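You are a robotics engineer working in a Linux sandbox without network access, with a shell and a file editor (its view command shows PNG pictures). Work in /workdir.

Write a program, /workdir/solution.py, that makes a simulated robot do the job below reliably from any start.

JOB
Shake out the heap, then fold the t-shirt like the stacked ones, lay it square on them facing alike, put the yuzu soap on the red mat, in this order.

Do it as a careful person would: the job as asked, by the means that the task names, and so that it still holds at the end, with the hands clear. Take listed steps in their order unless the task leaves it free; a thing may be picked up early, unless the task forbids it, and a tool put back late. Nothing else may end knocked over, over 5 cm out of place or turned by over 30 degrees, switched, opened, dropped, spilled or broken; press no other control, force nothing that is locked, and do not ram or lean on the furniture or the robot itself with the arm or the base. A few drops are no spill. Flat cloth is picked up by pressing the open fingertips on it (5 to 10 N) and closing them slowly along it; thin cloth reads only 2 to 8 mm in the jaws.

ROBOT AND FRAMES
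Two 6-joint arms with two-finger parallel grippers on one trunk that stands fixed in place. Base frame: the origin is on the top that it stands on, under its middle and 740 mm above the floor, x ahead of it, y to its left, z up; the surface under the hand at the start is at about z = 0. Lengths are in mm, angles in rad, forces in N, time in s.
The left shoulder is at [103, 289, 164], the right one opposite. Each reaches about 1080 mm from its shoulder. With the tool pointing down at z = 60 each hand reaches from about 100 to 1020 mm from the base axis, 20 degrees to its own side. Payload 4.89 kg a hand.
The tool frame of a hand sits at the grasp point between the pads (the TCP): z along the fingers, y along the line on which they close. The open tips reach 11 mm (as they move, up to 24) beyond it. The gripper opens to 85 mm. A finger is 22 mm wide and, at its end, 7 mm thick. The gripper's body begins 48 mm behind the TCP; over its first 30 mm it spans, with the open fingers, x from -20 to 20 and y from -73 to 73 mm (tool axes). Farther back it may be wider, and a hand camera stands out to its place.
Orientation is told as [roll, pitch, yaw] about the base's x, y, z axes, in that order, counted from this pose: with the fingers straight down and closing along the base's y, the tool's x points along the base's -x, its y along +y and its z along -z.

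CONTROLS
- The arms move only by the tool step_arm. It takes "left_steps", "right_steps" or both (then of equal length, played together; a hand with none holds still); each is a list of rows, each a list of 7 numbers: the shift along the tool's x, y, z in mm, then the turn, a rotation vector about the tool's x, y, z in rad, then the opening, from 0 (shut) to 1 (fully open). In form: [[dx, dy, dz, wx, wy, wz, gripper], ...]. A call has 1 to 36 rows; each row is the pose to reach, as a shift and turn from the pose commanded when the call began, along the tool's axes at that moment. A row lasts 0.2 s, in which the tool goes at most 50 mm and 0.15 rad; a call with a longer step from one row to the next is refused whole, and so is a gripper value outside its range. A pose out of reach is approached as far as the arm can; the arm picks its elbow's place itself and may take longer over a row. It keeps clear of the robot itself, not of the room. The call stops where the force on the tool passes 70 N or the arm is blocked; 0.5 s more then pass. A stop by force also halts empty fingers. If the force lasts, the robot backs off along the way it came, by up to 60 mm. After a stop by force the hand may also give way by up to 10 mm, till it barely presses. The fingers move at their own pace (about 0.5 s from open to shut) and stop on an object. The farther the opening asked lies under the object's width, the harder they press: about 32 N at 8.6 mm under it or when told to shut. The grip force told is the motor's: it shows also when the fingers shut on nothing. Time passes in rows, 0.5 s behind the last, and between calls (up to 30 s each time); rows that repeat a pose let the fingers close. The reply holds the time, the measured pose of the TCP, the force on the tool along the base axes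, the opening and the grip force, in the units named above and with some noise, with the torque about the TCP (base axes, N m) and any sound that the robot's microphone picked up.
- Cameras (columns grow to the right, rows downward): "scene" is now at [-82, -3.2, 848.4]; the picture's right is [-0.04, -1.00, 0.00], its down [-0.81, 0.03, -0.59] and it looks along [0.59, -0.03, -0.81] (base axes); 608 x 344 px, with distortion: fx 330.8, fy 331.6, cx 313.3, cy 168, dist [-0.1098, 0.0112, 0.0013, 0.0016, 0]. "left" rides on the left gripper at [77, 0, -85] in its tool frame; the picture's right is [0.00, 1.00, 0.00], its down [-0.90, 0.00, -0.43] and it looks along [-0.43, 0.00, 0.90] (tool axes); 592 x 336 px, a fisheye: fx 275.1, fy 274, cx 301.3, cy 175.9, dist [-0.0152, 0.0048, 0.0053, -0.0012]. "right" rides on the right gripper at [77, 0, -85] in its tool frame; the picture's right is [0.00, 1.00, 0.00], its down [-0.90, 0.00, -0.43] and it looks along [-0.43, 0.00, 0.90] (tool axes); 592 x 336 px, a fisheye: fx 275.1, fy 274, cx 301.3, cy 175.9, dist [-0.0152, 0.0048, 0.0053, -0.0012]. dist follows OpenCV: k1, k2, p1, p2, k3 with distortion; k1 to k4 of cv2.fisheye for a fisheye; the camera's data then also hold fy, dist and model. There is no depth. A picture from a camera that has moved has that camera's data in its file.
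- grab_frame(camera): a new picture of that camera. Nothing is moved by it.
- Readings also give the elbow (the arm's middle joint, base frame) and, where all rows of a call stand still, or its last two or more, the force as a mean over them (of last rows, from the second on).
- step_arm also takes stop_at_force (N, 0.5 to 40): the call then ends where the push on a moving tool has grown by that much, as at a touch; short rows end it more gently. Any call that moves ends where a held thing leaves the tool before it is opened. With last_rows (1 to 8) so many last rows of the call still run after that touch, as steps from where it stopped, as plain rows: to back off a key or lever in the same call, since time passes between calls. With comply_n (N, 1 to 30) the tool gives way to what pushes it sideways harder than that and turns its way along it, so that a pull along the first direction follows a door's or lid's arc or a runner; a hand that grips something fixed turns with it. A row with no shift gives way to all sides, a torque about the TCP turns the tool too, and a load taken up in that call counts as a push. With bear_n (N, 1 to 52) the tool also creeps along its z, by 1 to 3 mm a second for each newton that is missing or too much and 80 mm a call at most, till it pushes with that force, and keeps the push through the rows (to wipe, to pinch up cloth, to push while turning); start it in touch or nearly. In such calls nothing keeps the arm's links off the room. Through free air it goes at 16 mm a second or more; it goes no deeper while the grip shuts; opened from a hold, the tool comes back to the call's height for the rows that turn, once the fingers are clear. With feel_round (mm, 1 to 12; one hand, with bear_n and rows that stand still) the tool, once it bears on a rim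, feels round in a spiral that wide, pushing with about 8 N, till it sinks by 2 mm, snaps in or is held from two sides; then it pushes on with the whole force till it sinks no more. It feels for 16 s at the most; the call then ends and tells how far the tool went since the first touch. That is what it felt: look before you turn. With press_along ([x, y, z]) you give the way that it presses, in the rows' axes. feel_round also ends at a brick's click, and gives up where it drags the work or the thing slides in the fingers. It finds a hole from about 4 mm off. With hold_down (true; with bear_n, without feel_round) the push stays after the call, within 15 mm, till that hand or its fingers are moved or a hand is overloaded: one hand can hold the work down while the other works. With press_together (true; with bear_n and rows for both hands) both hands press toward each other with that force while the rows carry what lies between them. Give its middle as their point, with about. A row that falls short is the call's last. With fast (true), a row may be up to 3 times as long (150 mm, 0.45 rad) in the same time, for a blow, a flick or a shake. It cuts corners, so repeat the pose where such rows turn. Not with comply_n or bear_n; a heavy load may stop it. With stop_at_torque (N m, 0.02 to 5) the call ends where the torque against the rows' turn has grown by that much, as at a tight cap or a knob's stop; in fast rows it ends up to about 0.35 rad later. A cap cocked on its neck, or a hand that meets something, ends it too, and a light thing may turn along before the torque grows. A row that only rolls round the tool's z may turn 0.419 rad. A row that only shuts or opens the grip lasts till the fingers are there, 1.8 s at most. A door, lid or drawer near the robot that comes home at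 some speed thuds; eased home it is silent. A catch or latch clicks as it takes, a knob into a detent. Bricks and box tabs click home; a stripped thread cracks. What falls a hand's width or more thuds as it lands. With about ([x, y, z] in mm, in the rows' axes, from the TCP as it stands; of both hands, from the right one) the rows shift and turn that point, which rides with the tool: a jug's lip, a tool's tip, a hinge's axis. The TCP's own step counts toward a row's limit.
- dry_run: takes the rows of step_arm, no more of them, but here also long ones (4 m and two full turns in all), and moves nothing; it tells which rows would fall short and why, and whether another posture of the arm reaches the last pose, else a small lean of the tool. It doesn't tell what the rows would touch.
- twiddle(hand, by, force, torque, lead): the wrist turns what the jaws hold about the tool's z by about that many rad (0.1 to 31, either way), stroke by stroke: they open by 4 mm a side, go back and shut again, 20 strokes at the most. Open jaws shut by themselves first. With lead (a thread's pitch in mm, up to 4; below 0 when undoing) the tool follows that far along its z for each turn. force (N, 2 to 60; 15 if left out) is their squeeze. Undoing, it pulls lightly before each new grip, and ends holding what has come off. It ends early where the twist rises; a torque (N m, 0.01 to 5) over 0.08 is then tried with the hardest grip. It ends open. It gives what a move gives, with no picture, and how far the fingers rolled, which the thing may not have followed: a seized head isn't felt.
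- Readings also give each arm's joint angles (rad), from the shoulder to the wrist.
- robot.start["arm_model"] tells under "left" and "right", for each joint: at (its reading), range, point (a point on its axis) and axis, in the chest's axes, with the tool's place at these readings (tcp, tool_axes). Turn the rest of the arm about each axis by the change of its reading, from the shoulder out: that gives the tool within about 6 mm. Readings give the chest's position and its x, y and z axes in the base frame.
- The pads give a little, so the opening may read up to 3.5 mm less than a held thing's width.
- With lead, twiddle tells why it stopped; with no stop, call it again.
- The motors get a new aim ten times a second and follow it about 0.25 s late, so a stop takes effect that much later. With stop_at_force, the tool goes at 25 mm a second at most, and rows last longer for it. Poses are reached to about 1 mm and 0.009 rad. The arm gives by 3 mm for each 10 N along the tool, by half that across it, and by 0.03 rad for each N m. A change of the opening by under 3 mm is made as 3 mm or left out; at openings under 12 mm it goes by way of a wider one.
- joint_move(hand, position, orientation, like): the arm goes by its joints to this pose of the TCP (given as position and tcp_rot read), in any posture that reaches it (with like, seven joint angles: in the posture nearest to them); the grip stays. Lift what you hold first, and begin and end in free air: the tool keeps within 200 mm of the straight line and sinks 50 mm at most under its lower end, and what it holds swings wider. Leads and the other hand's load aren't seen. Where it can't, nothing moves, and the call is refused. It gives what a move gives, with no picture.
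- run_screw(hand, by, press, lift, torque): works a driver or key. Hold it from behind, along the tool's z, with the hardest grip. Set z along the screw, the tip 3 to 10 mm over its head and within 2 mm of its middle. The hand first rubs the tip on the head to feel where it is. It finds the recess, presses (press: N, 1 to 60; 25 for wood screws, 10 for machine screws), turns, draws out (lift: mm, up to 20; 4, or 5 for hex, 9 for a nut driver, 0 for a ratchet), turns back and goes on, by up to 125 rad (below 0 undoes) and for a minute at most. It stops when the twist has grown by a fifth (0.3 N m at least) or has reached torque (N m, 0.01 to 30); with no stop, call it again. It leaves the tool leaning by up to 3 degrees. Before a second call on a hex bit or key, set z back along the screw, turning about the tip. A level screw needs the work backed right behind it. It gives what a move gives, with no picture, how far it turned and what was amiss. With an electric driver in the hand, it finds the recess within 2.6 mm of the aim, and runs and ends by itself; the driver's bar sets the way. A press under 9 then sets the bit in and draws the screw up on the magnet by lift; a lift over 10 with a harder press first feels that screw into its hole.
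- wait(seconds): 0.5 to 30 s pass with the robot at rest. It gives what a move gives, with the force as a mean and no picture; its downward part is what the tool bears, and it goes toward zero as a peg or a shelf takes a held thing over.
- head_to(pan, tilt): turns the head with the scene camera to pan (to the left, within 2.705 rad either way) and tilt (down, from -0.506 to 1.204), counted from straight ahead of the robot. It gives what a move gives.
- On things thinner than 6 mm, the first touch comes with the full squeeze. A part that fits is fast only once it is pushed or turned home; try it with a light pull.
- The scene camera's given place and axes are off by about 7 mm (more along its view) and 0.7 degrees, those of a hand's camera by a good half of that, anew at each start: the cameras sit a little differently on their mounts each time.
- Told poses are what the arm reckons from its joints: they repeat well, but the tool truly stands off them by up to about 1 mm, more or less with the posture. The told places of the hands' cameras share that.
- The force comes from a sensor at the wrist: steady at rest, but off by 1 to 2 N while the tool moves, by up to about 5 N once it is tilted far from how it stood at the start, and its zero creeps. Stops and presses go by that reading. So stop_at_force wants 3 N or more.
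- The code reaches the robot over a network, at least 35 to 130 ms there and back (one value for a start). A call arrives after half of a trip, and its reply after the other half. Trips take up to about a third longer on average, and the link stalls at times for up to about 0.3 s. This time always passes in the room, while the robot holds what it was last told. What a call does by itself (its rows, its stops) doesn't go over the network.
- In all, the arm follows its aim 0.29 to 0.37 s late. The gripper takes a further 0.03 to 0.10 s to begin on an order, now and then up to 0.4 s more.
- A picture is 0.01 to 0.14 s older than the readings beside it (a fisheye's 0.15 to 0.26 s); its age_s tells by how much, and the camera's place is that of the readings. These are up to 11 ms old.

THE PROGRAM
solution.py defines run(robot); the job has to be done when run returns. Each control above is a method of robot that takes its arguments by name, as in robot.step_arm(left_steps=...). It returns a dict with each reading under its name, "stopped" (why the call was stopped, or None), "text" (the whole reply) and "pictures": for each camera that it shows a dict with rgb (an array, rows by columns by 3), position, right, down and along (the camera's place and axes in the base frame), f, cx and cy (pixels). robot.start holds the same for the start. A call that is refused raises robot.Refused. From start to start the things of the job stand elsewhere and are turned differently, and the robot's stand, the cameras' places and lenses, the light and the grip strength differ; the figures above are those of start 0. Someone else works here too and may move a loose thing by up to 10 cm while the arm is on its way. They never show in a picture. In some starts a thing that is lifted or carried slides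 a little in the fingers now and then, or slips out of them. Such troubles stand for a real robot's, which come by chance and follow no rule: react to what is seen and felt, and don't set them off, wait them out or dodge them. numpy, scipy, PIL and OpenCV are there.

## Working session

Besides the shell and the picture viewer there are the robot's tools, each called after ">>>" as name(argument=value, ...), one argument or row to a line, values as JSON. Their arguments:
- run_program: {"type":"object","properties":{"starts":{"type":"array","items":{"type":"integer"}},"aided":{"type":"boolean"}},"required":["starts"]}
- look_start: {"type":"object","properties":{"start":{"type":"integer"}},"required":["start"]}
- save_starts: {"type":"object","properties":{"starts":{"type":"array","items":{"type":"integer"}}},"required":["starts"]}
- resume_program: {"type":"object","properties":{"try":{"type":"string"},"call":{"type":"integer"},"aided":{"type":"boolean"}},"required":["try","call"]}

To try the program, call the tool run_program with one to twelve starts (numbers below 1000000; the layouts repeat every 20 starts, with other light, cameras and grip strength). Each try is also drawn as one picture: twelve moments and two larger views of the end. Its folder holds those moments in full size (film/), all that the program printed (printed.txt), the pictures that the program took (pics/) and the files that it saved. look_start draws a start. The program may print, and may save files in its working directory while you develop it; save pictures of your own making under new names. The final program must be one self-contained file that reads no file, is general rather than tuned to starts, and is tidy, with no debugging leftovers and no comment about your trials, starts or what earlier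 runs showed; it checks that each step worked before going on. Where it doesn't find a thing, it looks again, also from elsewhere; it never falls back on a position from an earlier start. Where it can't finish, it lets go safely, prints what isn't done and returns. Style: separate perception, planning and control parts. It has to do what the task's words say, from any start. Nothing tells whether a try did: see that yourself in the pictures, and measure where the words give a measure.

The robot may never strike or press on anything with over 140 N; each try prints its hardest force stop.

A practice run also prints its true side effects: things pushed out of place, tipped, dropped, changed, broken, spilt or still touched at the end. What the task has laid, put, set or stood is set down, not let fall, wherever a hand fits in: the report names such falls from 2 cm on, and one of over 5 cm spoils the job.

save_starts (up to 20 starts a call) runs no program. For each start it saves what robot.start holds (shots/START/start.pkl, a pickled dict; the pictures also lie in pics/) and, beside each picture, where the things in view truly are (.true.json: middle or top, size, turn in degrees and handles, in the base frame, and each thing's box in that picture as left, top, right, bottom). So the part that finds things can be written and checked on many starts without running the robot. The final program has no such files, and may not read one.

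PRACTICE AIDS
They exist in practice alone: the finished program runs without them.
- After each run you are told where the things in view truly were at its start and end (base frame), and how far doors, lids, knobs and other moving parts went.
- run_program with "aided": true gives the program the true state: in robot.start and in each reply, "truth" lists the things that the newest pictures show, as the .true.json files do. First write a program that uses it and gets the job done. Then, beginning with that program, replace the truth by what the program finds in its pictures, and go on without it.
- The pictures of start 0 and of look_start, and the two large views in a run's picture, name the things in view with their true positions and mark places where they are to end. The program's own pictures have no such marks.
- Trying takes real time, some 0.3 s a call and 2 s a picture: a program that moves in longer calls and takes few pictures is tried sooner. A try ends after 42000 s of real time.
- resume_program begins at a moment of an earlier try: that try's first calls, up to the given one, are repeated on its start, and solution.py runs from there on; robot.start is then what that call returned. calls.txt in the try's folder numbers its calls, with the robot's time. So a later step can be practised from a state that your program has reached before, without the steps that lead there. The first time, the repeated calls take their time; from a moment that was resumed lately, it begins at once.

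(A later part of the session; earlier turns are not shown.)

View /tmp/pile30.png

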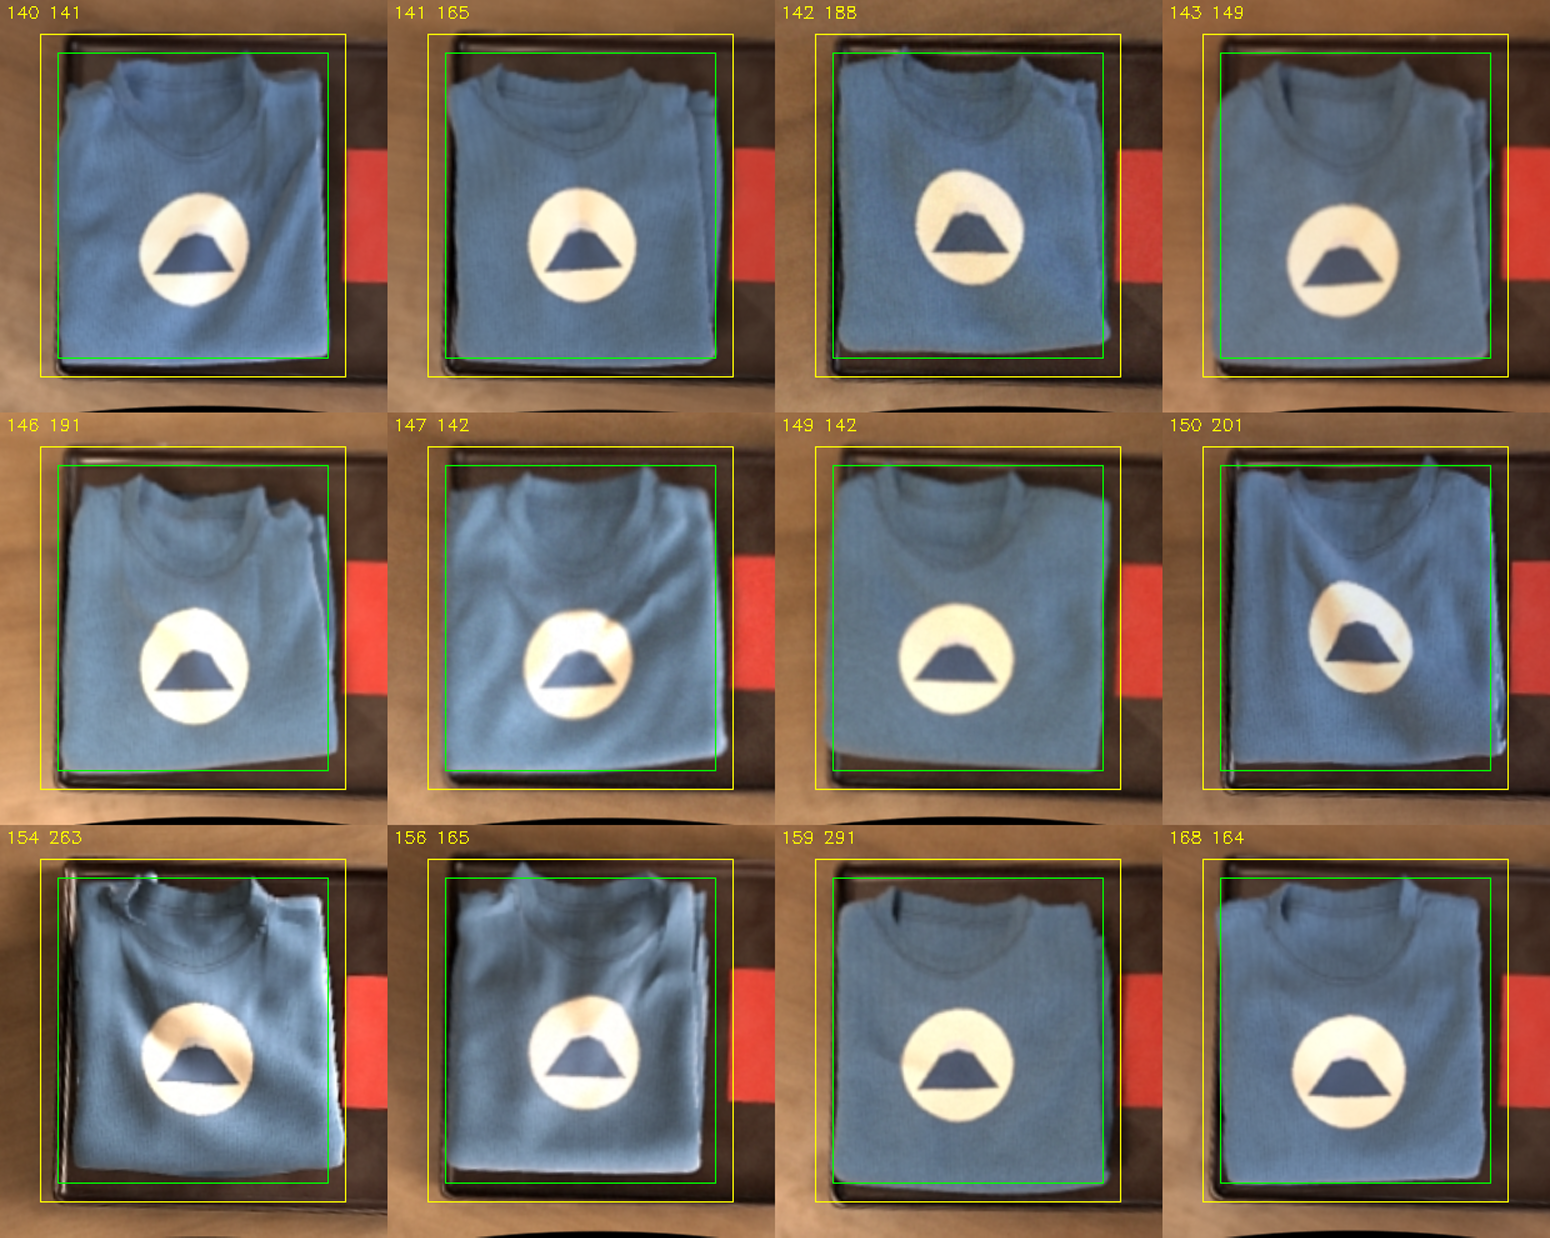

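View /tmp/redo30.png

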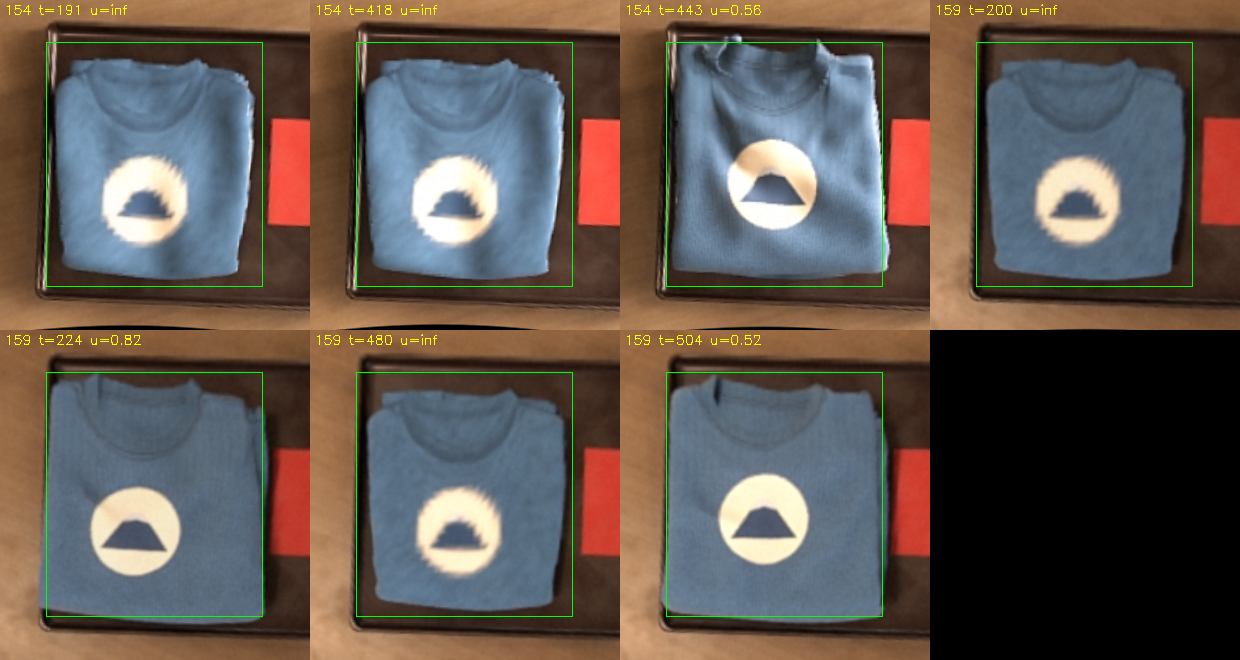

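```bash
cd /workdir; ls; wc solution.py; ls dev; cat dev/seq3.py
```

```text
__pycache__
dev
pics
runs
shots
solution.py
start0
 1297  7943 66382 solution.py
a.png
area3.py
b.png
build.sh
build_exp.sh
cal.py
caps.py
drag.py
droptest.py
e.py
ed.py
fillr.py
fit.py
griptest.py
half.py
hemstat.py
kin.py
kintest.py
ld.py
lib0.py
m0.txt
m1.txt
mk.py
mock.py
mockout
mont.py
neck3.py
old
packet3.py
pile.py
pile2.py
pile3.py
place.py
prcmp.py
prstat.py
pv.py
redo3.py
rs.sh
scale.py
scenes3.py
seq3.py
sides.py
soapset.py
splay.py
src
stages3.py
story.py
stress.py
t.py
t1.py
t10.py
t11.py
t12.py
t2.py
t3.py
t4.py
t5.py
t6.py
t7.py
t8.py
t9.py
tl.py
untidy3.py
x0.py
x1.py
x2.py
xb.sh
xv.py
"""seq3.py out scale cols run:t0:t1 ..."""
from packet3 import *
ims=[];labs=[]
for a in sys.argv[4:]:
    r,t0,t1=a.split(':');r='/workdir/runs/'+r;al=sorted(f for f in glob.glob(r+'/pics/*.json') if not os.path.basename(f).startswith('000'))
    T=dict(zip(al,[float(l.split()[1]) for l in open(r+'/calls.txt') if 'grab_frame' in l]))
    for f in al:
        if float(t0)<T[f]<float(t1): ims.append(f[:-5]+'.png');labs.append('%s t=%.0f %s'%(r.split('start')[1],T[f],np.round(json.load(open(f))['position'])))
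mont(ims,sys.argv[1],int(sys.argv[3]),float(sys.argv[2]),labs)
```

```bash
cd /workdir/dev; python3 seq3.py /tmp/s140.png 0.6 4 030_start140:224:290; python3 seq3.py /tmp/s142.png 0.6 4 030_start142:5:55; python3 seq3.py /tmp/s154.png 0.6 4 030_start154:180:245; awk '$2>183 && $2<235' ../runs/030_start154/calls.txt | cut -c1-200; ls ../runs/030_start154 ../runs/030_start154/film
```

```text
103 185.5 s step_arm
104 187.6 s step_arm
105 190.7 s step_arm
106 190.8 s grab_frame
107 193.2 s step_arm
108 193.3 s grab_frame
109 196.7 s step_arm
110 196.8 s grab_frame
111 196.9 s grab_frame
112 198.6 s step_arm
113 201.9 s step_arm
114 208.4 s step_arm
115 210.5 s step_arm
116 210.6 s grab_frame
117 212.2 s step_arm
118 213.4 s step_arm
119 214.7 s step_arm
120 217.2 s step_arm
121 219.4 s step_arm
122 221.7 s step_arm
123 223.0 s step_arm
124 224.3 s step_arm
125 225.9 s step_arm
126 226.0 s grab_frame
127 228.3 s step_arm
128 228.4 s grab_frame
129 230.1 s step_arm
130 233.0 s step_arm
../runs/030_start154:
calls.txt
film
film.png
pics
printed.txt
solution.py

../runs/030_start154/film:
00_0s.png
01_28s.png
02_60s.png
03_79s.png
04_118s.png
05_155s.png
06_219s.png
07_273s.png
08_357s.png
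09_382s.png
10_420s.png
11_473s.png
```

View /tmp/s140.png

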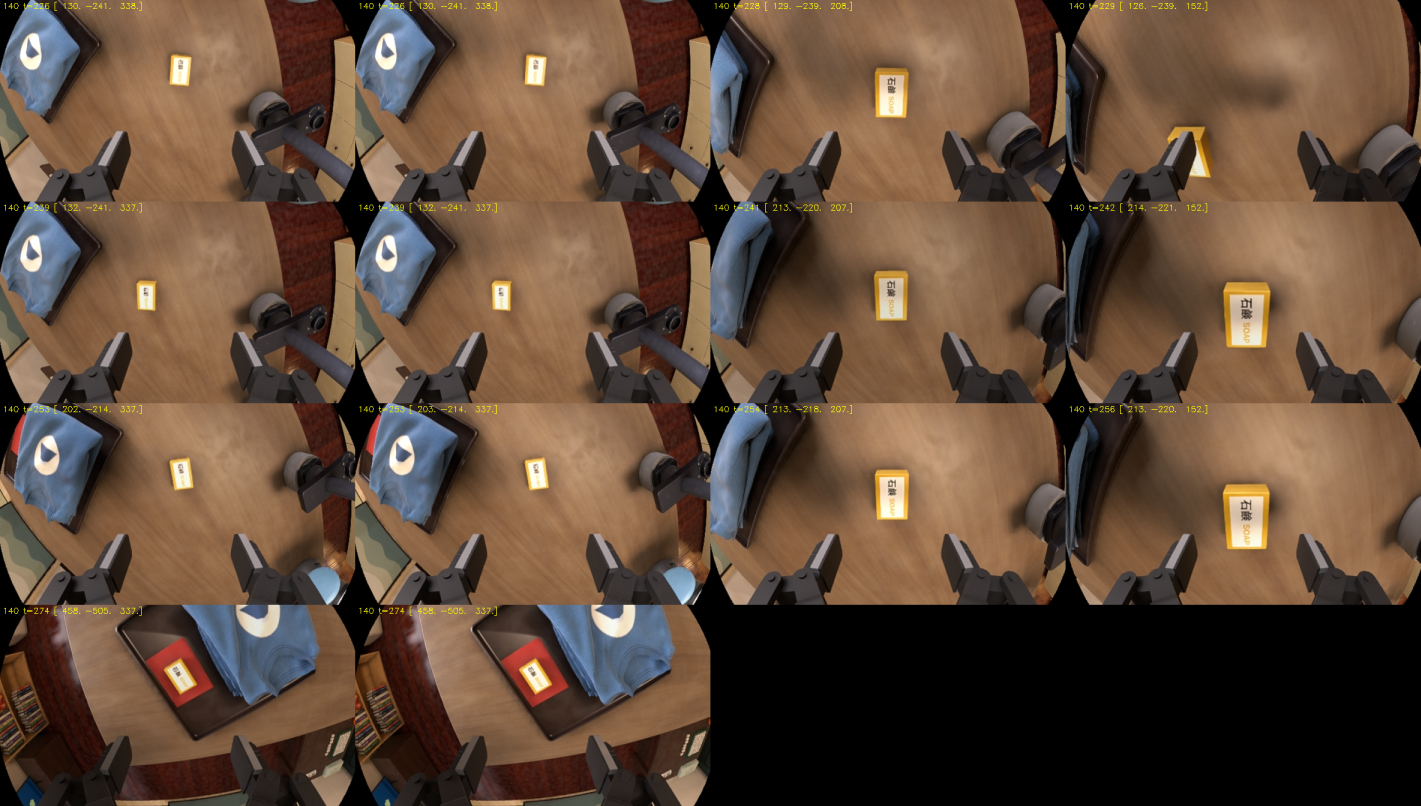

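View /tmp/s142.png

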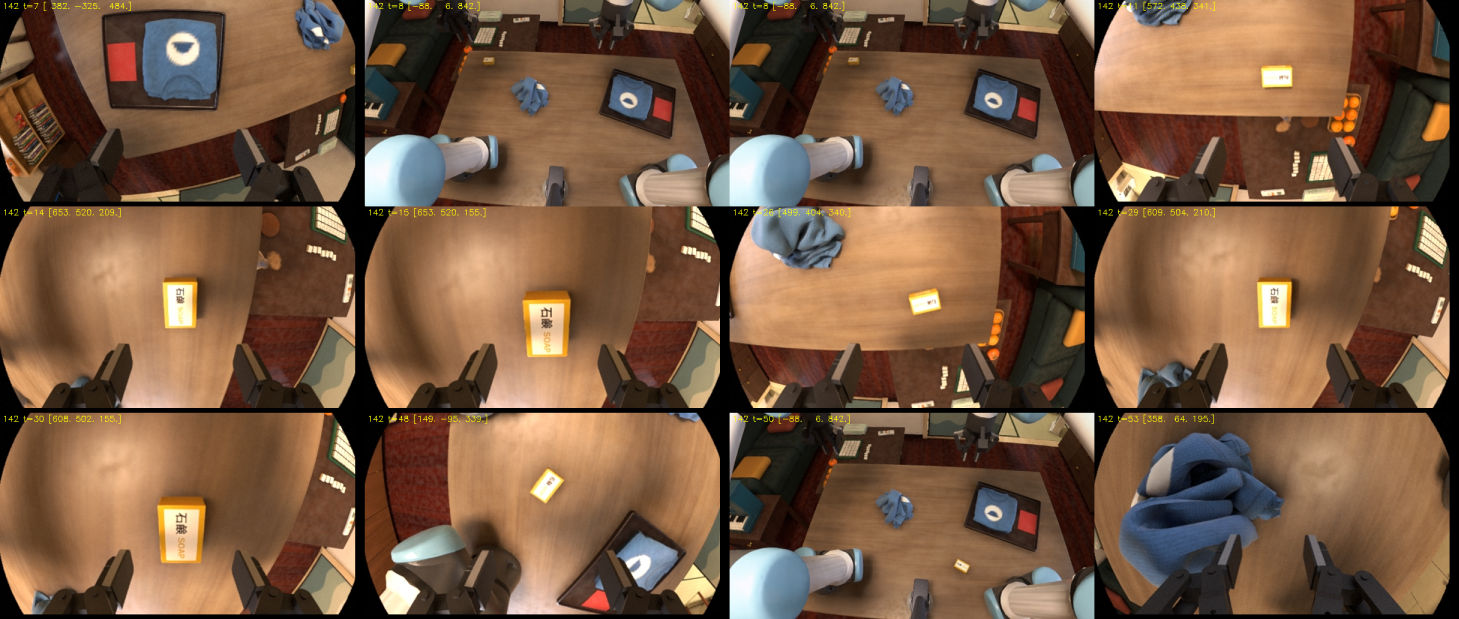

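View /tmp/s154.png

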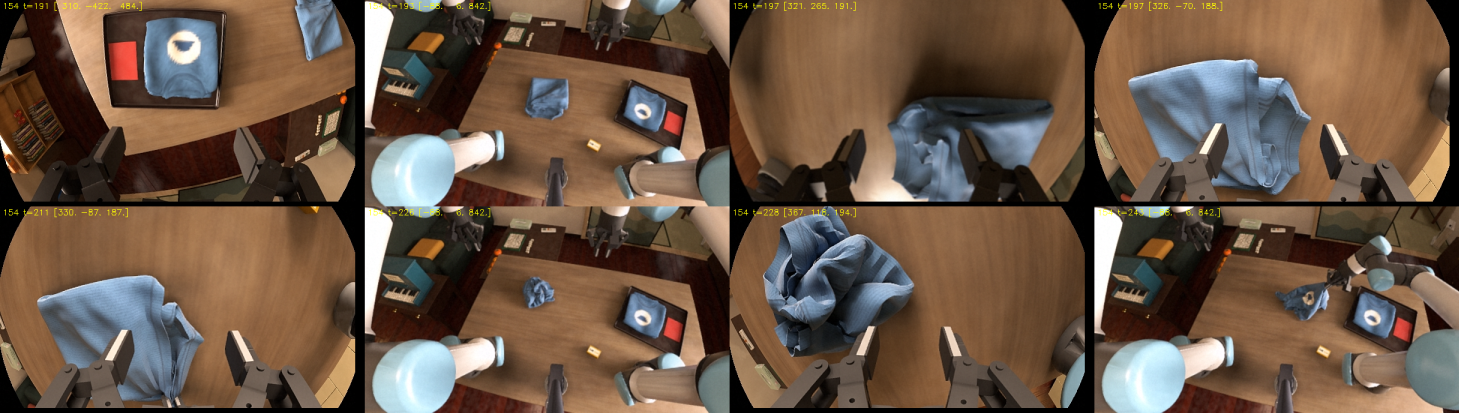

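```bash
cd /workdir/dev; python3 seq3.py /tmp/s154b.png 0.6 4 030_start154:444:480; for d in ../runs/030_start*; do cmp $d/solution.py ../solution.py && echo "$d same, printed: $(wc -c < $d/printed.txt)"; done; grep -nE "open\(|imwrite|imread|pickle|truth|np\.(save|load)|print\(" ../solution.py; sed -n 1,40p ../solution.py
```

```text
../runs/030_start140 same, printed: 0
../runs/030_start141 same, printed: 0
../runs/030_start142 same, printed: 0
../runs/030_start143 same, printed: 0
../runs/030_start146 same, printed: 0
../runs/030_start147 same, printed: 0
../runs/030_start149 same, printed: 0
../runs/030_start150 same, printed: 0
../runs/030_start154 same, printed: 0
../runs/030_start156 same, printed: 0
../runs/030_start159 same, printed: 0
../runs/030_start168 same, printed: 0
888:    def hanging_print(self):
1187:        if not turned and span.width < 1.1 * SHIRT_WIDTH and self.eyes.hanging_print():
1294:            print(f"Not done: {'; '.join(name for name, _ in steps)}. Reason: {reason}.")
"""Shakes out a heaped t-shirt, folds it like the stacked ones, lays it on them and puts the soap on the mat.

The parts are geometry, perception (pictures to measures), planning (measures to hand paths),
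control (hand paths to robot calls) and the job, which strings them together and checks each step.
Lengths are in mm, angles in rad, and places in the base frame.
"""
from collections import namedtuple
from contextlib import suppress

import cv2
import numpy as np
from scipy import ndimage
from scipy.spatial.transform import Rotation

LEFT, RIGHT = HANDS = ("left", "right")
OTHER = {LEFT: RIGHT, RIGHT: LEFT}
SIDE = {LEFT: 1.0, RIGHT: -1.0}


class Failed(Exception):
    """A step did not work; the message says what was seen or felt."""


# ---------------------------------------------------------------- geometry

def vec(*values):
    return np.array(values, float)


def norm(v):
    return np.linalg.norm(v, axis=-1)


def unit(v):
    return np.asarray(v, float) / max(norm(v), 1e-9)


def heading(angle):
    return vec(np.cos(angle), np.sin(angle))
```

View /tmp/s154b.png

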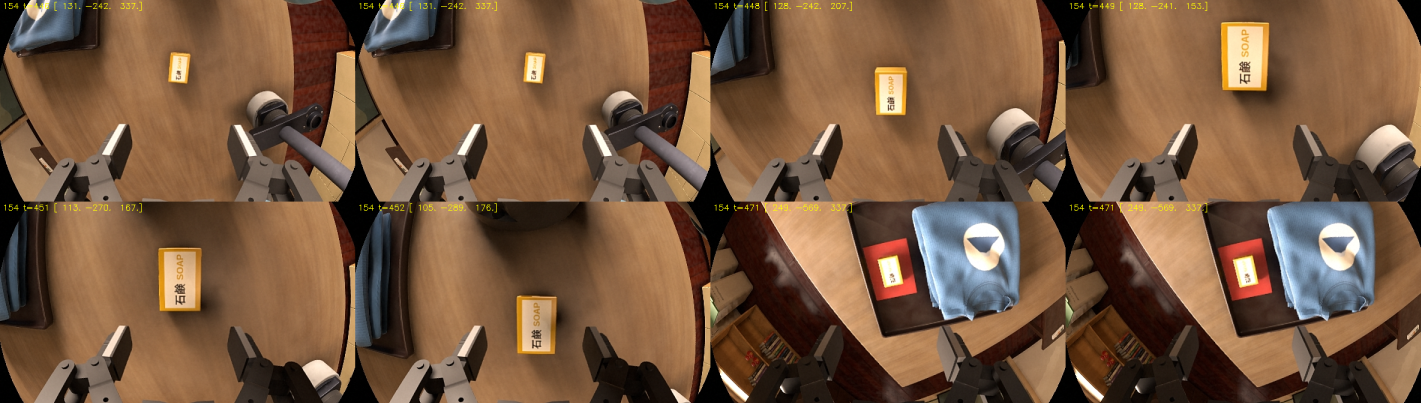

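View /workdir/runs/030_start154/film.png

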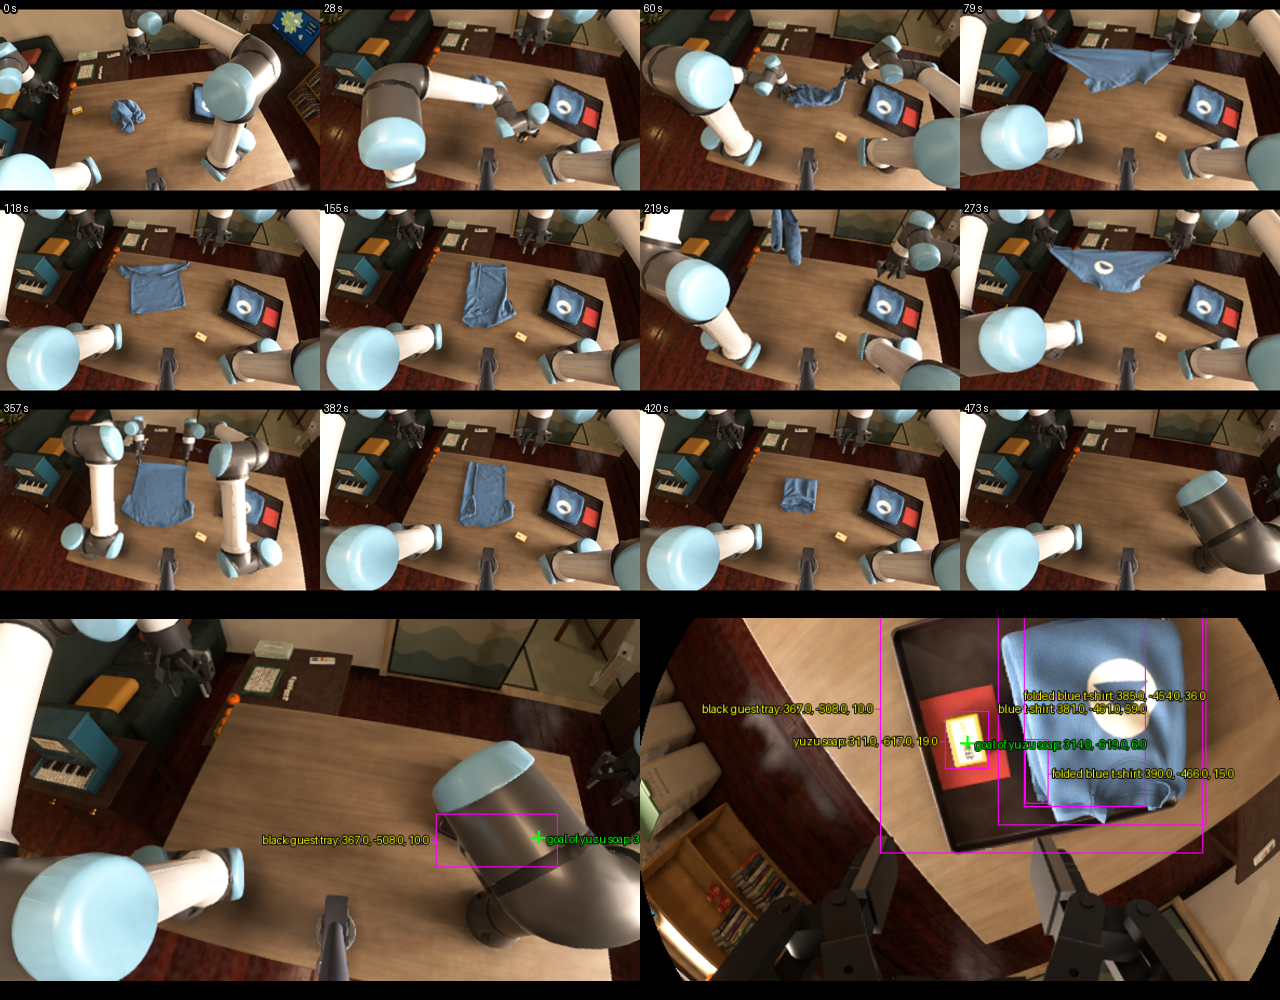

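```bash
cd /workdir; sed -n 915,1297p solution.py
```

```text
HEM_TUCK = 22.0    # the hem is aimed so far short of the collar, so that it doesn't show
LANDING_LAG = vec(9, 3)    # a shirt that is laid on the stack ends so far behind and to the right of its aim
LEFT_FROM = 280.0    # beyond this y the left hand makes a first grip
UNTWISTED = {LEFT: 0.0, RIGHT: 0.0}


class Job:
    """The steps of the job. Each stage of the shirt's way checks how it lies, acts, and returns the next stage."""

    def __init__(self, robot):
        self.arms = Arms(robot)
        self.eyes = Eyes(self.arms)
        self.room = self.stack = self.mat = None
        self.shakes = self.hangs = self.flat_lays = self.carries = 0

    # Looking.

    def survey(self):
        """Finds the table, the mat, the stack and the tray, and sets the scene camera right by the hand's view of the mat."""
        self.arms.move(Leg(OUT_OF_VIEW, QUICK))
        for pose in HEAD_POSES:
            self.arms.turn_head(*pose)
            ground, mat_level, tray_level, stack_level = self.eyes.scene(0.0, MAT_Z, TRAY_Z, STACK_Z)
            table = find_table(ground)
            self.mat = mat = table is not None and find_mat(mat_level, table)
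            pile = mat and find_stack(stack_level, mat.centre)
            if pile:
                break
        else:
            raise Failed("the stack and the mat were not found")
        self.stack, tray = pile.box, find_tray(tray_level, pile.box, mat, table)
        self.stack = self.look_at_stack().box
        error = self.mat.centre - mat.centre
        self.eyes.scene_error = at(error, 0) * (norm(error) < 45)
        self.eyes.table = TABLE.fill(TABLE.outline(table) + self.eyes.scene_error[:2])
        self.eyes.free = self.eyes.table & ~TABLE.fill(tray.corners(5) + error) & (TABLE.points[..., 0] > 110)
        self.room = ndimage.distance_transform_edt(self.eyes.free) * TABLE.cell

    def look_at_shirt(self):
        for goals, pose in zip((OUT_OF_VIEW, ASIDE, ASIDE), HEAD_POSES):
            self.arms.move(Leg(goals, QUICK), rest(1))
            self.arms.turn_head(*pose)
            shirt = self.eyes.shirt()
            if shirt:
                return shirt
        raise Failed("the shirt was not found")

    def look_at_stack(self, height=STACK_Z):
        """Measures the mat and the pile, whose outline lies at that height, from above."""
        for back, z in ((0, 390), (60, 430), (-40, 350)):
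            above = Goal(at(self.stack.point(-back), z), angle_of(self.stack.axis), UPRIGHT, FULL_OPENING)
            self.arms.move(Leg({LEFT: OUT_OF_VIEW[LEFT], RIGHT: above}, BRISK), rest(2))
            stack_level, mat_level = self.eyes.close_up(RIGHT, self.stack.centre, 330, height, MAT_Z)
            self.mat = find_mat(mat_level) or self.mat
            pile = find_stack(stack_level, self.stack.centre)
            if pile:
                return pile
        raise Failed("no squarely folded shirt shows on top of the stack")

    # Handling the soap.

    def search_soap(self, hand, places):
        for place in places:
            for z in (240, 130):
                with suppress(Failed):
                    self.arms.move(Leg({hand: over_place(place, self.arms.feet[hand], z, opening=75.0)}, BRISK), rest(2))
                soap = self.eyes.soap_near(hand, place, 240)
                if soap:
                    return soap
        raise Failed("the soap was not found")

    def take_soap(self, hand, soap, grip_z):
        """Comes down in steps, follows the soap where it is seen anew, and tells whether the jaws closed on it alone."""
        def over_soap(z):
            return {hand: over_place(soap.centre, self.arms.feet[hand], z, soap, 75.0)}

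        for z in (110, 55, 55, 55):
            self.arms.move(Leg(over_soap(z), BRISK), rest(2))
            before, soap = soap, self.eyes.soap_near(hand, soap.centre, 170) or soap
            if z < 100 and norm(soap.centre - before.centre) < 10:
                break
        self.arms.move(Leg(over_soap(42)), rest(2))
        unloaded = self.arms.load(hand)
        touched = self.arms.move(Leg(over_soap(grip_z + 9)), stop_at_force=5)    # the fingers lengthen as they close
        grip = self.arms.aim[hand].tip + vec(0, 0, 4 if touched else -9)
        for width in SOAP_WIDTHS:
            self.arms.move(Leg({hand: Goal(grip, opening=width - 5)}), rest(1))
            if self.arms.opening(hand) > width - 3:
                self.arms.move(Leg({hand: Goal(grip + vec(0, 0, 12))}), rest(2))
                if self.arms.load(hand) < unloaded + TRAY_LOAD:
                    return True
                self.arms.move(Leg({hand: Goal(grip)}))
                break
        return False

    def move_soap(self, hand, place, way, target, lift):
        """Lifts the soap by so much, carries it and sets it down; takes it up again till it is seen within the target."""
        misses = 0
        for _ in range(MOST_SOAP_TRIES):
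            soap = self.search_soap(hand, [place, place + 110 * AHEAD, place + 120 * LEFTWARD, place - 120 * LEFTWARD])
            goal = target()
            if goal.overhang(soap) < 3:
                return
            with suppress(Failed):
                if self.take_soap(hand, soap, SOAP_GRIP_HEIGHTS[misses % 2]):
                    start = self.arms.aim[hand].tip + vec(0, 0, lift)
                    self.arms.move(*carrying_legs(hand, self.arms.feet[hand], start, way, goal))
                    self.arms.move(Leg({hand: Goal(at(goal.centre, -2))}), stop_at_force=4)
                else:
                    misses += 1
            place = self.arms.aim[hand].tip[:2]
            self.arms.move(Leg({hand: Goal(opening=65.0)}), rest(1), Leg({hand: Goal(at(place, 100))}))
        raise Failed("the soap could not be put in its place")

    def park_soap(self):
        """The soap lies where the shirt has to be spread, so it waits at a place that both hands reach."""
        heap = self.look_at_shirt()
        soap = find_soap(*self.eyes.scene(SOAP_Z), self.eyes.table)
        soap = soap or self.search_soap(LEFT, [vec(x, y) for y in (400, 150) for x in (600, 400)])
        self.move_soap(LEFT, soap.centre, way_round_heap(heap.points), lambda: SOAP_REST, 17)

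    def put_soap_on_mat(self):
        def mat():
            self.mat = find_mat(*self.eyes.close_up(RIGHT, self.mat.centre, 200, MAT_Z)) or self.mat
            return self.mat

        self.move_soap(RIGHT, SOAP_REST.centre, way_round_stack(self.stack, self.mat, self.arms.feet[RIGHT]), mat, 37)

    # Handling the shirt.

    def pinch(self, pinches, least=TWO_LAYERS):
        """Pinches up the cloth at each place, as the hand's own camera sees it, and tells where the hands hold it."""
        idle = {hand: ASIDE[hand] for hand in HANDS if not self.arms.holds(hand)}
        approach, held = Leg({**idle, **over_pinches(pinches, 170)}, QUICK), {}
        for _ in range(3):
            self.arms.move(approach, Leg(over_pinches(pinches, HOVER_Z), BRISK), rest(2))
            pinches = {hand: refit(pinch, self.eyes.cloth_near(hand, pinch.anchor)) or pinch for hand, pinch in pinches.items()}
            down = over_pinches(pinches, 1.5)
            self.arms.move(Leg(over_pinches(pinches, 24)), Leg(down, CREEP), rest(1))
            depths = {hand: self.arms.tip_height(hand) for hand in pinches}
            leans = {hand: -self.arms.reachable(hand, down[hand]._replace(lean=-SCOOPING_LEAN * pinch.outward)).lean @ pinch.outward
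                     for hand, pinch in pinches.items()}
            self.arms.move(*closing_legs(pinches, depths, leans), bear_n=PRESS)
            self.arms.tighten(pinches)
            held.update(pinches)
            pinches = {hand: pinch for hand, pinch in pinches.items() if self.arms.opening(hand) < least}
            if not pinches:
                return held
            approach = Leg(over_pinches(pinches, 10), rows=3)
        raise Failed("the jaws did not get hold of the cloth")

    def trail(self, hand):
        """Shakes the shirt in one hand and trails it over the table; gives a pinch at what hung lowest."""
        for z in (690, 440):
            self.arms.move(*trailing_legs(hand, self.arms.aim[hand].tip[:2], z))
            shirt = self.eyes.shirt()
            pinch = shirt and tip_pinch(shirt.points, -SIDE[hand] * LEFTWARD)
            if pinch and norm(pinch.anchor - self.arms.aim[hand].tip[:2]) > 190:
                return pinch
        raise Failed("the shirt does not hang out")

    def hang(self, length, twists=None):
        """Lifts the shirt by both hands, draws it taut between them and shakes it."""
        self.hangs += 1
        span, z = Span.of(self.arms.aim), length + 26
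        span = Span(max(span.width - 12, 200), twists or span.twists)
        self.arms.move(Leg(shifted(self.arms.aim, vec(0, 0, 70)), BRISK), Leg(span.goals(HANGING_PLACE, z), BRISK), rest(1))
        if not self.arms.move(Leg(span._replace(width=640).goals(HANGING_PLACE, z)), stop_at_force=3):
            raise Failed("the shirt did not come taut between the hands")
        span = span._replace(width=Span.of(self.arms.aim).width - 9)
        goals = span.goals(HANGING_PLACE, z)
        self.arms.move(Leg(goals), *shaking_legs(goals), rest(1))
        return span

    def let_go(self, forward, inset=INSET):
        """Leaves the edge that the hands have put down; where they can't draw off, they rise straight up."""
        try:
            self.arms.move(*leaving_legs(self.arms.aim, forward, inset))
        except Failed:
            self.arms.move(Leg(shifted(self.arms.aim, 0, 30.0)), Leg(shifted(self.arms.aim, vec(0, 0, 110))))

    def lay(self, span, length, wish, forward=AHEAD, needs=()):
        """Lays the hanging shirt out on the free part of the table, with the held edge near a wished place."""
        end = roomy_place(self.room, wish, forward, [(INSET, way * span.width / 2, 35) for way in (1, -1)] + list(needs))
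        self.arms.move(*laying_legs(span, length, end, forward))
        self.let_go(forward)

    def fold_side(self, points, neck, axis, outward, reach):
        """Folds one side in, sleeve and all, over the line that lies so far outward of the neck."""
        at_sleeve, at_hem = HANDS if outward[1] > 0 else HANDS[::-1]
        hem, sleeve = side_pinches(points, axis, outward)
        held = self.pinch({at_hem: hem, at_sleeve: sleeve})
        neck = neck + outward * ((held[at_hem].anchor - hem.anchor) @ outward)
        places = {at_hem: held[at_hem].anchor, at_sleeve: drawn_out(held[at_sleeve].anchor, neck, axis, outward)}
        self.arms.move(*folding_legs(self.arms.aim, places, neck + reach * outward, -outward, 14), rest(1))
        self.let_go(-outward)

    def lift_packet(self, pinches, length):
        """Takes the open end of the folded shirt and lifts it a little. Gives the hands' poses at the grip;
        if a layer is seen to stay behind, the end is put back instead."""
        held = self.pinch(pinches, ALL_LAYERS)
        grip, outward = dict(self.arms.aim), held[LEFT].outward
        self.arms.move(*peeling_legs(grip, -outward, length, (0.1, 0.4)))
        if all(extent(self.eyes.cloth_near(hand, pinch.anchor), pinch.anchor, outward, (-15, 0, 15)).max() < -0.25 * length
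               for hand, pinch in held.items()):
            return grip
        self.arms.move(*peeling_legs(grip, -outward, length, (0.1, 0.04)))
        self.let_go(outward, STRIP_INSET)
        return None

    # The stages of the shirt's way.

    def put_down(self):
        """After a mishap, whatever the hands still hold is set down in the middle of the table."""
        self.arms.move(Leg(raised(self.arms.aim, 120)))
        holding = [hand for hand in HANDS if self.arms.holds(hand)]
        span = Span(200.0 if len(holding) == 2 else 0.0, UNTWISTED)
        self.arms.move(Leg({hand: ASIDE[hand]._replace(opening=40.0) for hand in HANDS if hand not in holding}, BRISK))
        for z, opening in ((560, None), (40, None), (45, 40.0), (200, None)) if holding else ():
            goals = span.goals(vec(470, 150), z)
            self.arms.move(Leg({hand: goals[hand]._replace(opening=opening) for hand in holding}, BRISK, 2))
        return self.shake_out

    def shake_out(self):
        """Takes the heap by a jutting end; every other time by its middle, which undoes tangles that an end does not."""
        self.shakes, self.hangs = self.shakes + 1, 0
        try:
            shirt = self.look_at_shirt()
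        except Failed:
            if self.carries:
                return self.take_back
            raise
        end = pinch_near(shirt, most_jutting(shirt.outline, shirt.points, 95))
        return self.spread_across(end if self.shakes % 2 else middle_pinch(shirt.points), 2)

    def spread_across(self, pinch, regrasps):
        """The hands take turns at the shirt's lowest end, which brings them to two far corners, and lay it out."""
        hand = RIGHT if pinch.anchor[1] < LEFT_FROM else LEFT
        self.pinch({hand: pinch})
        for _ in range(regrasps):
            self.pinch({OTHER[hand]: self.trail(hand)})
            hand = OTHER[hand]
        self.lay(self.hang(340, UNTWISTED), 340, vec(655, 140))
        return self.spread_further

    def spread_further(self, forward=AHEAD, hem_tried=False):
        """Makes out how the shirt was laid, and goes on with the best corners that lie free."""
        shirt = self.look_at_shirt()
        lay = fit_lay(shirt, forward)
        if lay.match < 0.8:
            return self.shake_out
        if lie_free(lay.hem, 100) and not hem_tried:
            across = left_of(unit(lay.hem[0].place - lay.hem[1].place))
            return self.spread_by_hem(shirt, across * np.sign(across @ (lay.hem[0].place - shirt.points.mean(0))))
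        if self.hangs >= MOST_HANGS:
            return self.shake_out
        if lie_free(lay.sleeves, 45):
            return self.spread_by_sleeves(shirt, lay.sleeves)
        return self.spread_across(tip_pinch(shirt.points, -forward), 1)

    def spread_by_sleeves(self, shirt, sleeves):
        """Laid out by its sleeves, the shirt shows both corners of its hem."""
        forward = heading(0.2)
        self.pinch(share_out([pinch_near(shirt, sleeve.place) for sleeve in sleeves]))
        self.lay(self.hang(370, UNTWISTED), 370, vec(660, 140), forward, [(-370, -SHIRT_WIDTH / 2, 40)])
        return lambda: self.spread_further(forward)

    def spread_by_hem(self, shirt, outward, turned=False):
        """Lays the shirt flat on its front with the collar toward the robot, after a half turn if it needs one."""
        self.pinch(end_pinches(shirt.points, outward, left_way=AHEAD if turned else LEFTWARD))
        length = SHIRT_LENGTH - 12
        span = self.hang(length)
        if not turned and span.width < 1.1 * SHIRT_WIDTH and self.eyes.hanging_print():
            self.arms.move(*turning_legs(span, length))
            self.let_go(-LEFTWARD)
            return lambda: self.spread_by_hem(self.look_at_shirt(), -LEFTWARD, turned=True)
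        self.lay(span, length, vec(660, 85), needs=[(-355, -262, 22), (0, -SHIRT_WIDTH / 2, 40)])
        return self.fold_sides

    def fold_sides(self):
        """Folds both sides in, sleeves and all, to the width of the stacked shirts."""
        self.flat_lays += 1
        shirt = self.look_at_shirt()
        body = find_flat_body(shirt, 14 + 3 * self.flat_lays)
        if not body:
            return lambda: self.spread_further(hem_tried=True)
        self.shakes = 0
        neck = find_neck(shirt.points, body)
        axis = unit(neck - body.point(-body.length / 2))
        left, width = -left_of(axis), (self.stack.width - FOLD_BULGE) * body.width / SHIRT_WIDTH
        self.fold_side(shirt.points, neck, axis, left, width / 2)
        shirt = self.look_at_shirt()
        edge = np.median(extent(shirt.points, neck, left, np.linspace(-430, -50, 11)))
        if not abs(edge - width / 2) < FOLD_TOLERANCE:
            raise Failed("the first side did not fold over")
        self.fold_side(shirt.points, neck, axis, -left, width - edge)
        return lambda: self.fold_in_half(axis)

    def fold_in_half(self, axis):
        """Draws the strip straight and folds the hem over the sleeves, up to the collar."""
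        shirt = self.look_at_shirt()
        strip, unevenness = measure_body(shirt.points, axis, np.linspace(40, 400, 13))
        if not strip or max(abs(strip.width + FOLD_BULGE - self.stack.width), unevenness) > FOLD_TOLERANCE:
            raise Failed("the second side did not fold over")
        held, pull = self.pinch(end_pinches(shirt.points, -strip.axis, STRIP_INSET)), -90 * strip.axis
        drawn, places = shifted(self.arms.aim, at(pull, 20)), {hand: held[hand].anchor + pull for hand in HANDS}
        line = (places[LEFT] + places[RIGHT]) / 2 + ((SHIRT_LENGTH - HEM_TUCK) / 2 - STRIP_INSET) * strip.axis
        self.arms.move(Leg(drawn, SLOW), *folding_legs(drawn, places, line, strip.axis, 20), rest(1))
        self.let_go(strip.axis, STRIP_INSET)
        return lambda: self.put_on_stack(strip.axis)

    def put_on_stack(self, axis):
        """Carries the folded shirt by two corners and lays it on the stack, front up and collar on collar."""
        before = self.look_at_stack()
        self.stack = before.box
        for _ in range(3):
            shirt = self.look_at_shirt()
            packet, unevenness = measure_body(shirt.points, axis)
            if not packet or max(abs(packet.length - FOLD_BULGE - self.stack.length), unevenness) > FOLD_TOLERANCE:
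                raise Failed("the shirt did not fold in half")
            pinches = end_pinches(shirt.points, packet.axis, PACKET_INSET)
            station = packet.local(pinches[LEFT].anchor / 2 + pinches[RIGHT].anchor / 2)[0]
            length = station + packet.length / 2 - FOLD_BULGE
            grip = self.lift_packet(pinches, length)
            if grip:
                self.carries += 1
                end = self.stack.point(*LANDING_LAG + (station, 0))
                self.arms.move(*stacking_legs(grip, -packet.axis, length, end, self.stack.axis))
                self.let_go(self.stack.axis, PACKET_INSET)
                return lambda: self.check_pile(before)
        raise Failed("the jaws did not get hold of all layers")

    def check_pile(self, before):
        """Done if the pile is neat; else the shirt comes off again."""
        try:
            pile = self.look_at_stack(PILE_Z + 16)
        except Failed:
            return self.take_back
        allowed = np.interp(self.arms.time() / TIME_LIMIT, (0.25, 0.7), (TIDY, 1.0))
        return None if untidiness(pile, before) < allowed else self.take_back

    def take_back(self):
        """Plucks the shirt off the stack by its top layer, reaching no deeper than it must."""
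        over = {RIGHT: Goal(at(self.stack.centre, 130), angle_of(self.stack.axis), UPRIGHT, 45.0)}
        for z in PILE_Z + vec(8, -2, -12, -20):
            self.arms.move(Leg(over, BRISK), Leg({RIGHT: Goal(at(self.stack.centre, z))}), rest(1),
                           Leg({RIGHT: Goal(opening=0.0)}, rows=6))
            if self.arms.holds(RIGHT):
                self.arms.move(Leg(shifted(over, vec(0, 0, 400))))
                break
        raise Failed("the shirt did not lie square on the stack")

    def fold_and_stack(self):
        stage, trouble = self.shake_out, "the shirt does not come flat"
        for _ in range(MOST_STAGES):
            try:
                stage = stage()
            except Failed as reason:
                stage, trouble = self.put_down, str(reason)
            if not stage:
                return
            if stage in (self.shake_out, self.take_back) and self.arms.time() > TIME_LIMIT:
                break
        raise Failed(trouble)

    def withdraw(self):
        with suppress(Failed):
            self.arms.move(Leg(raised(self.arms.aim, 260, 60.0), BRISK))


def run(robot):
    job = Job(robot)
    steps = [("find the stack and the mat", job.survey), ("clear the soap out of the way", job.park_soap),
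             ("shake out, fold and stack the t-shirt", job.fold_and_stack),
             ("put the soap on the mat", job.put_soap_on_mat)]
    while steps:
        try:
            steps[0][1]()
        except (Failed, robot.Refused) as reason:
            print(f"Not done: {'; '.join(name for name, _ in steps)}. Reason: {reason}.")
            break
        steps.pop(0)
    job.withdraw()
```

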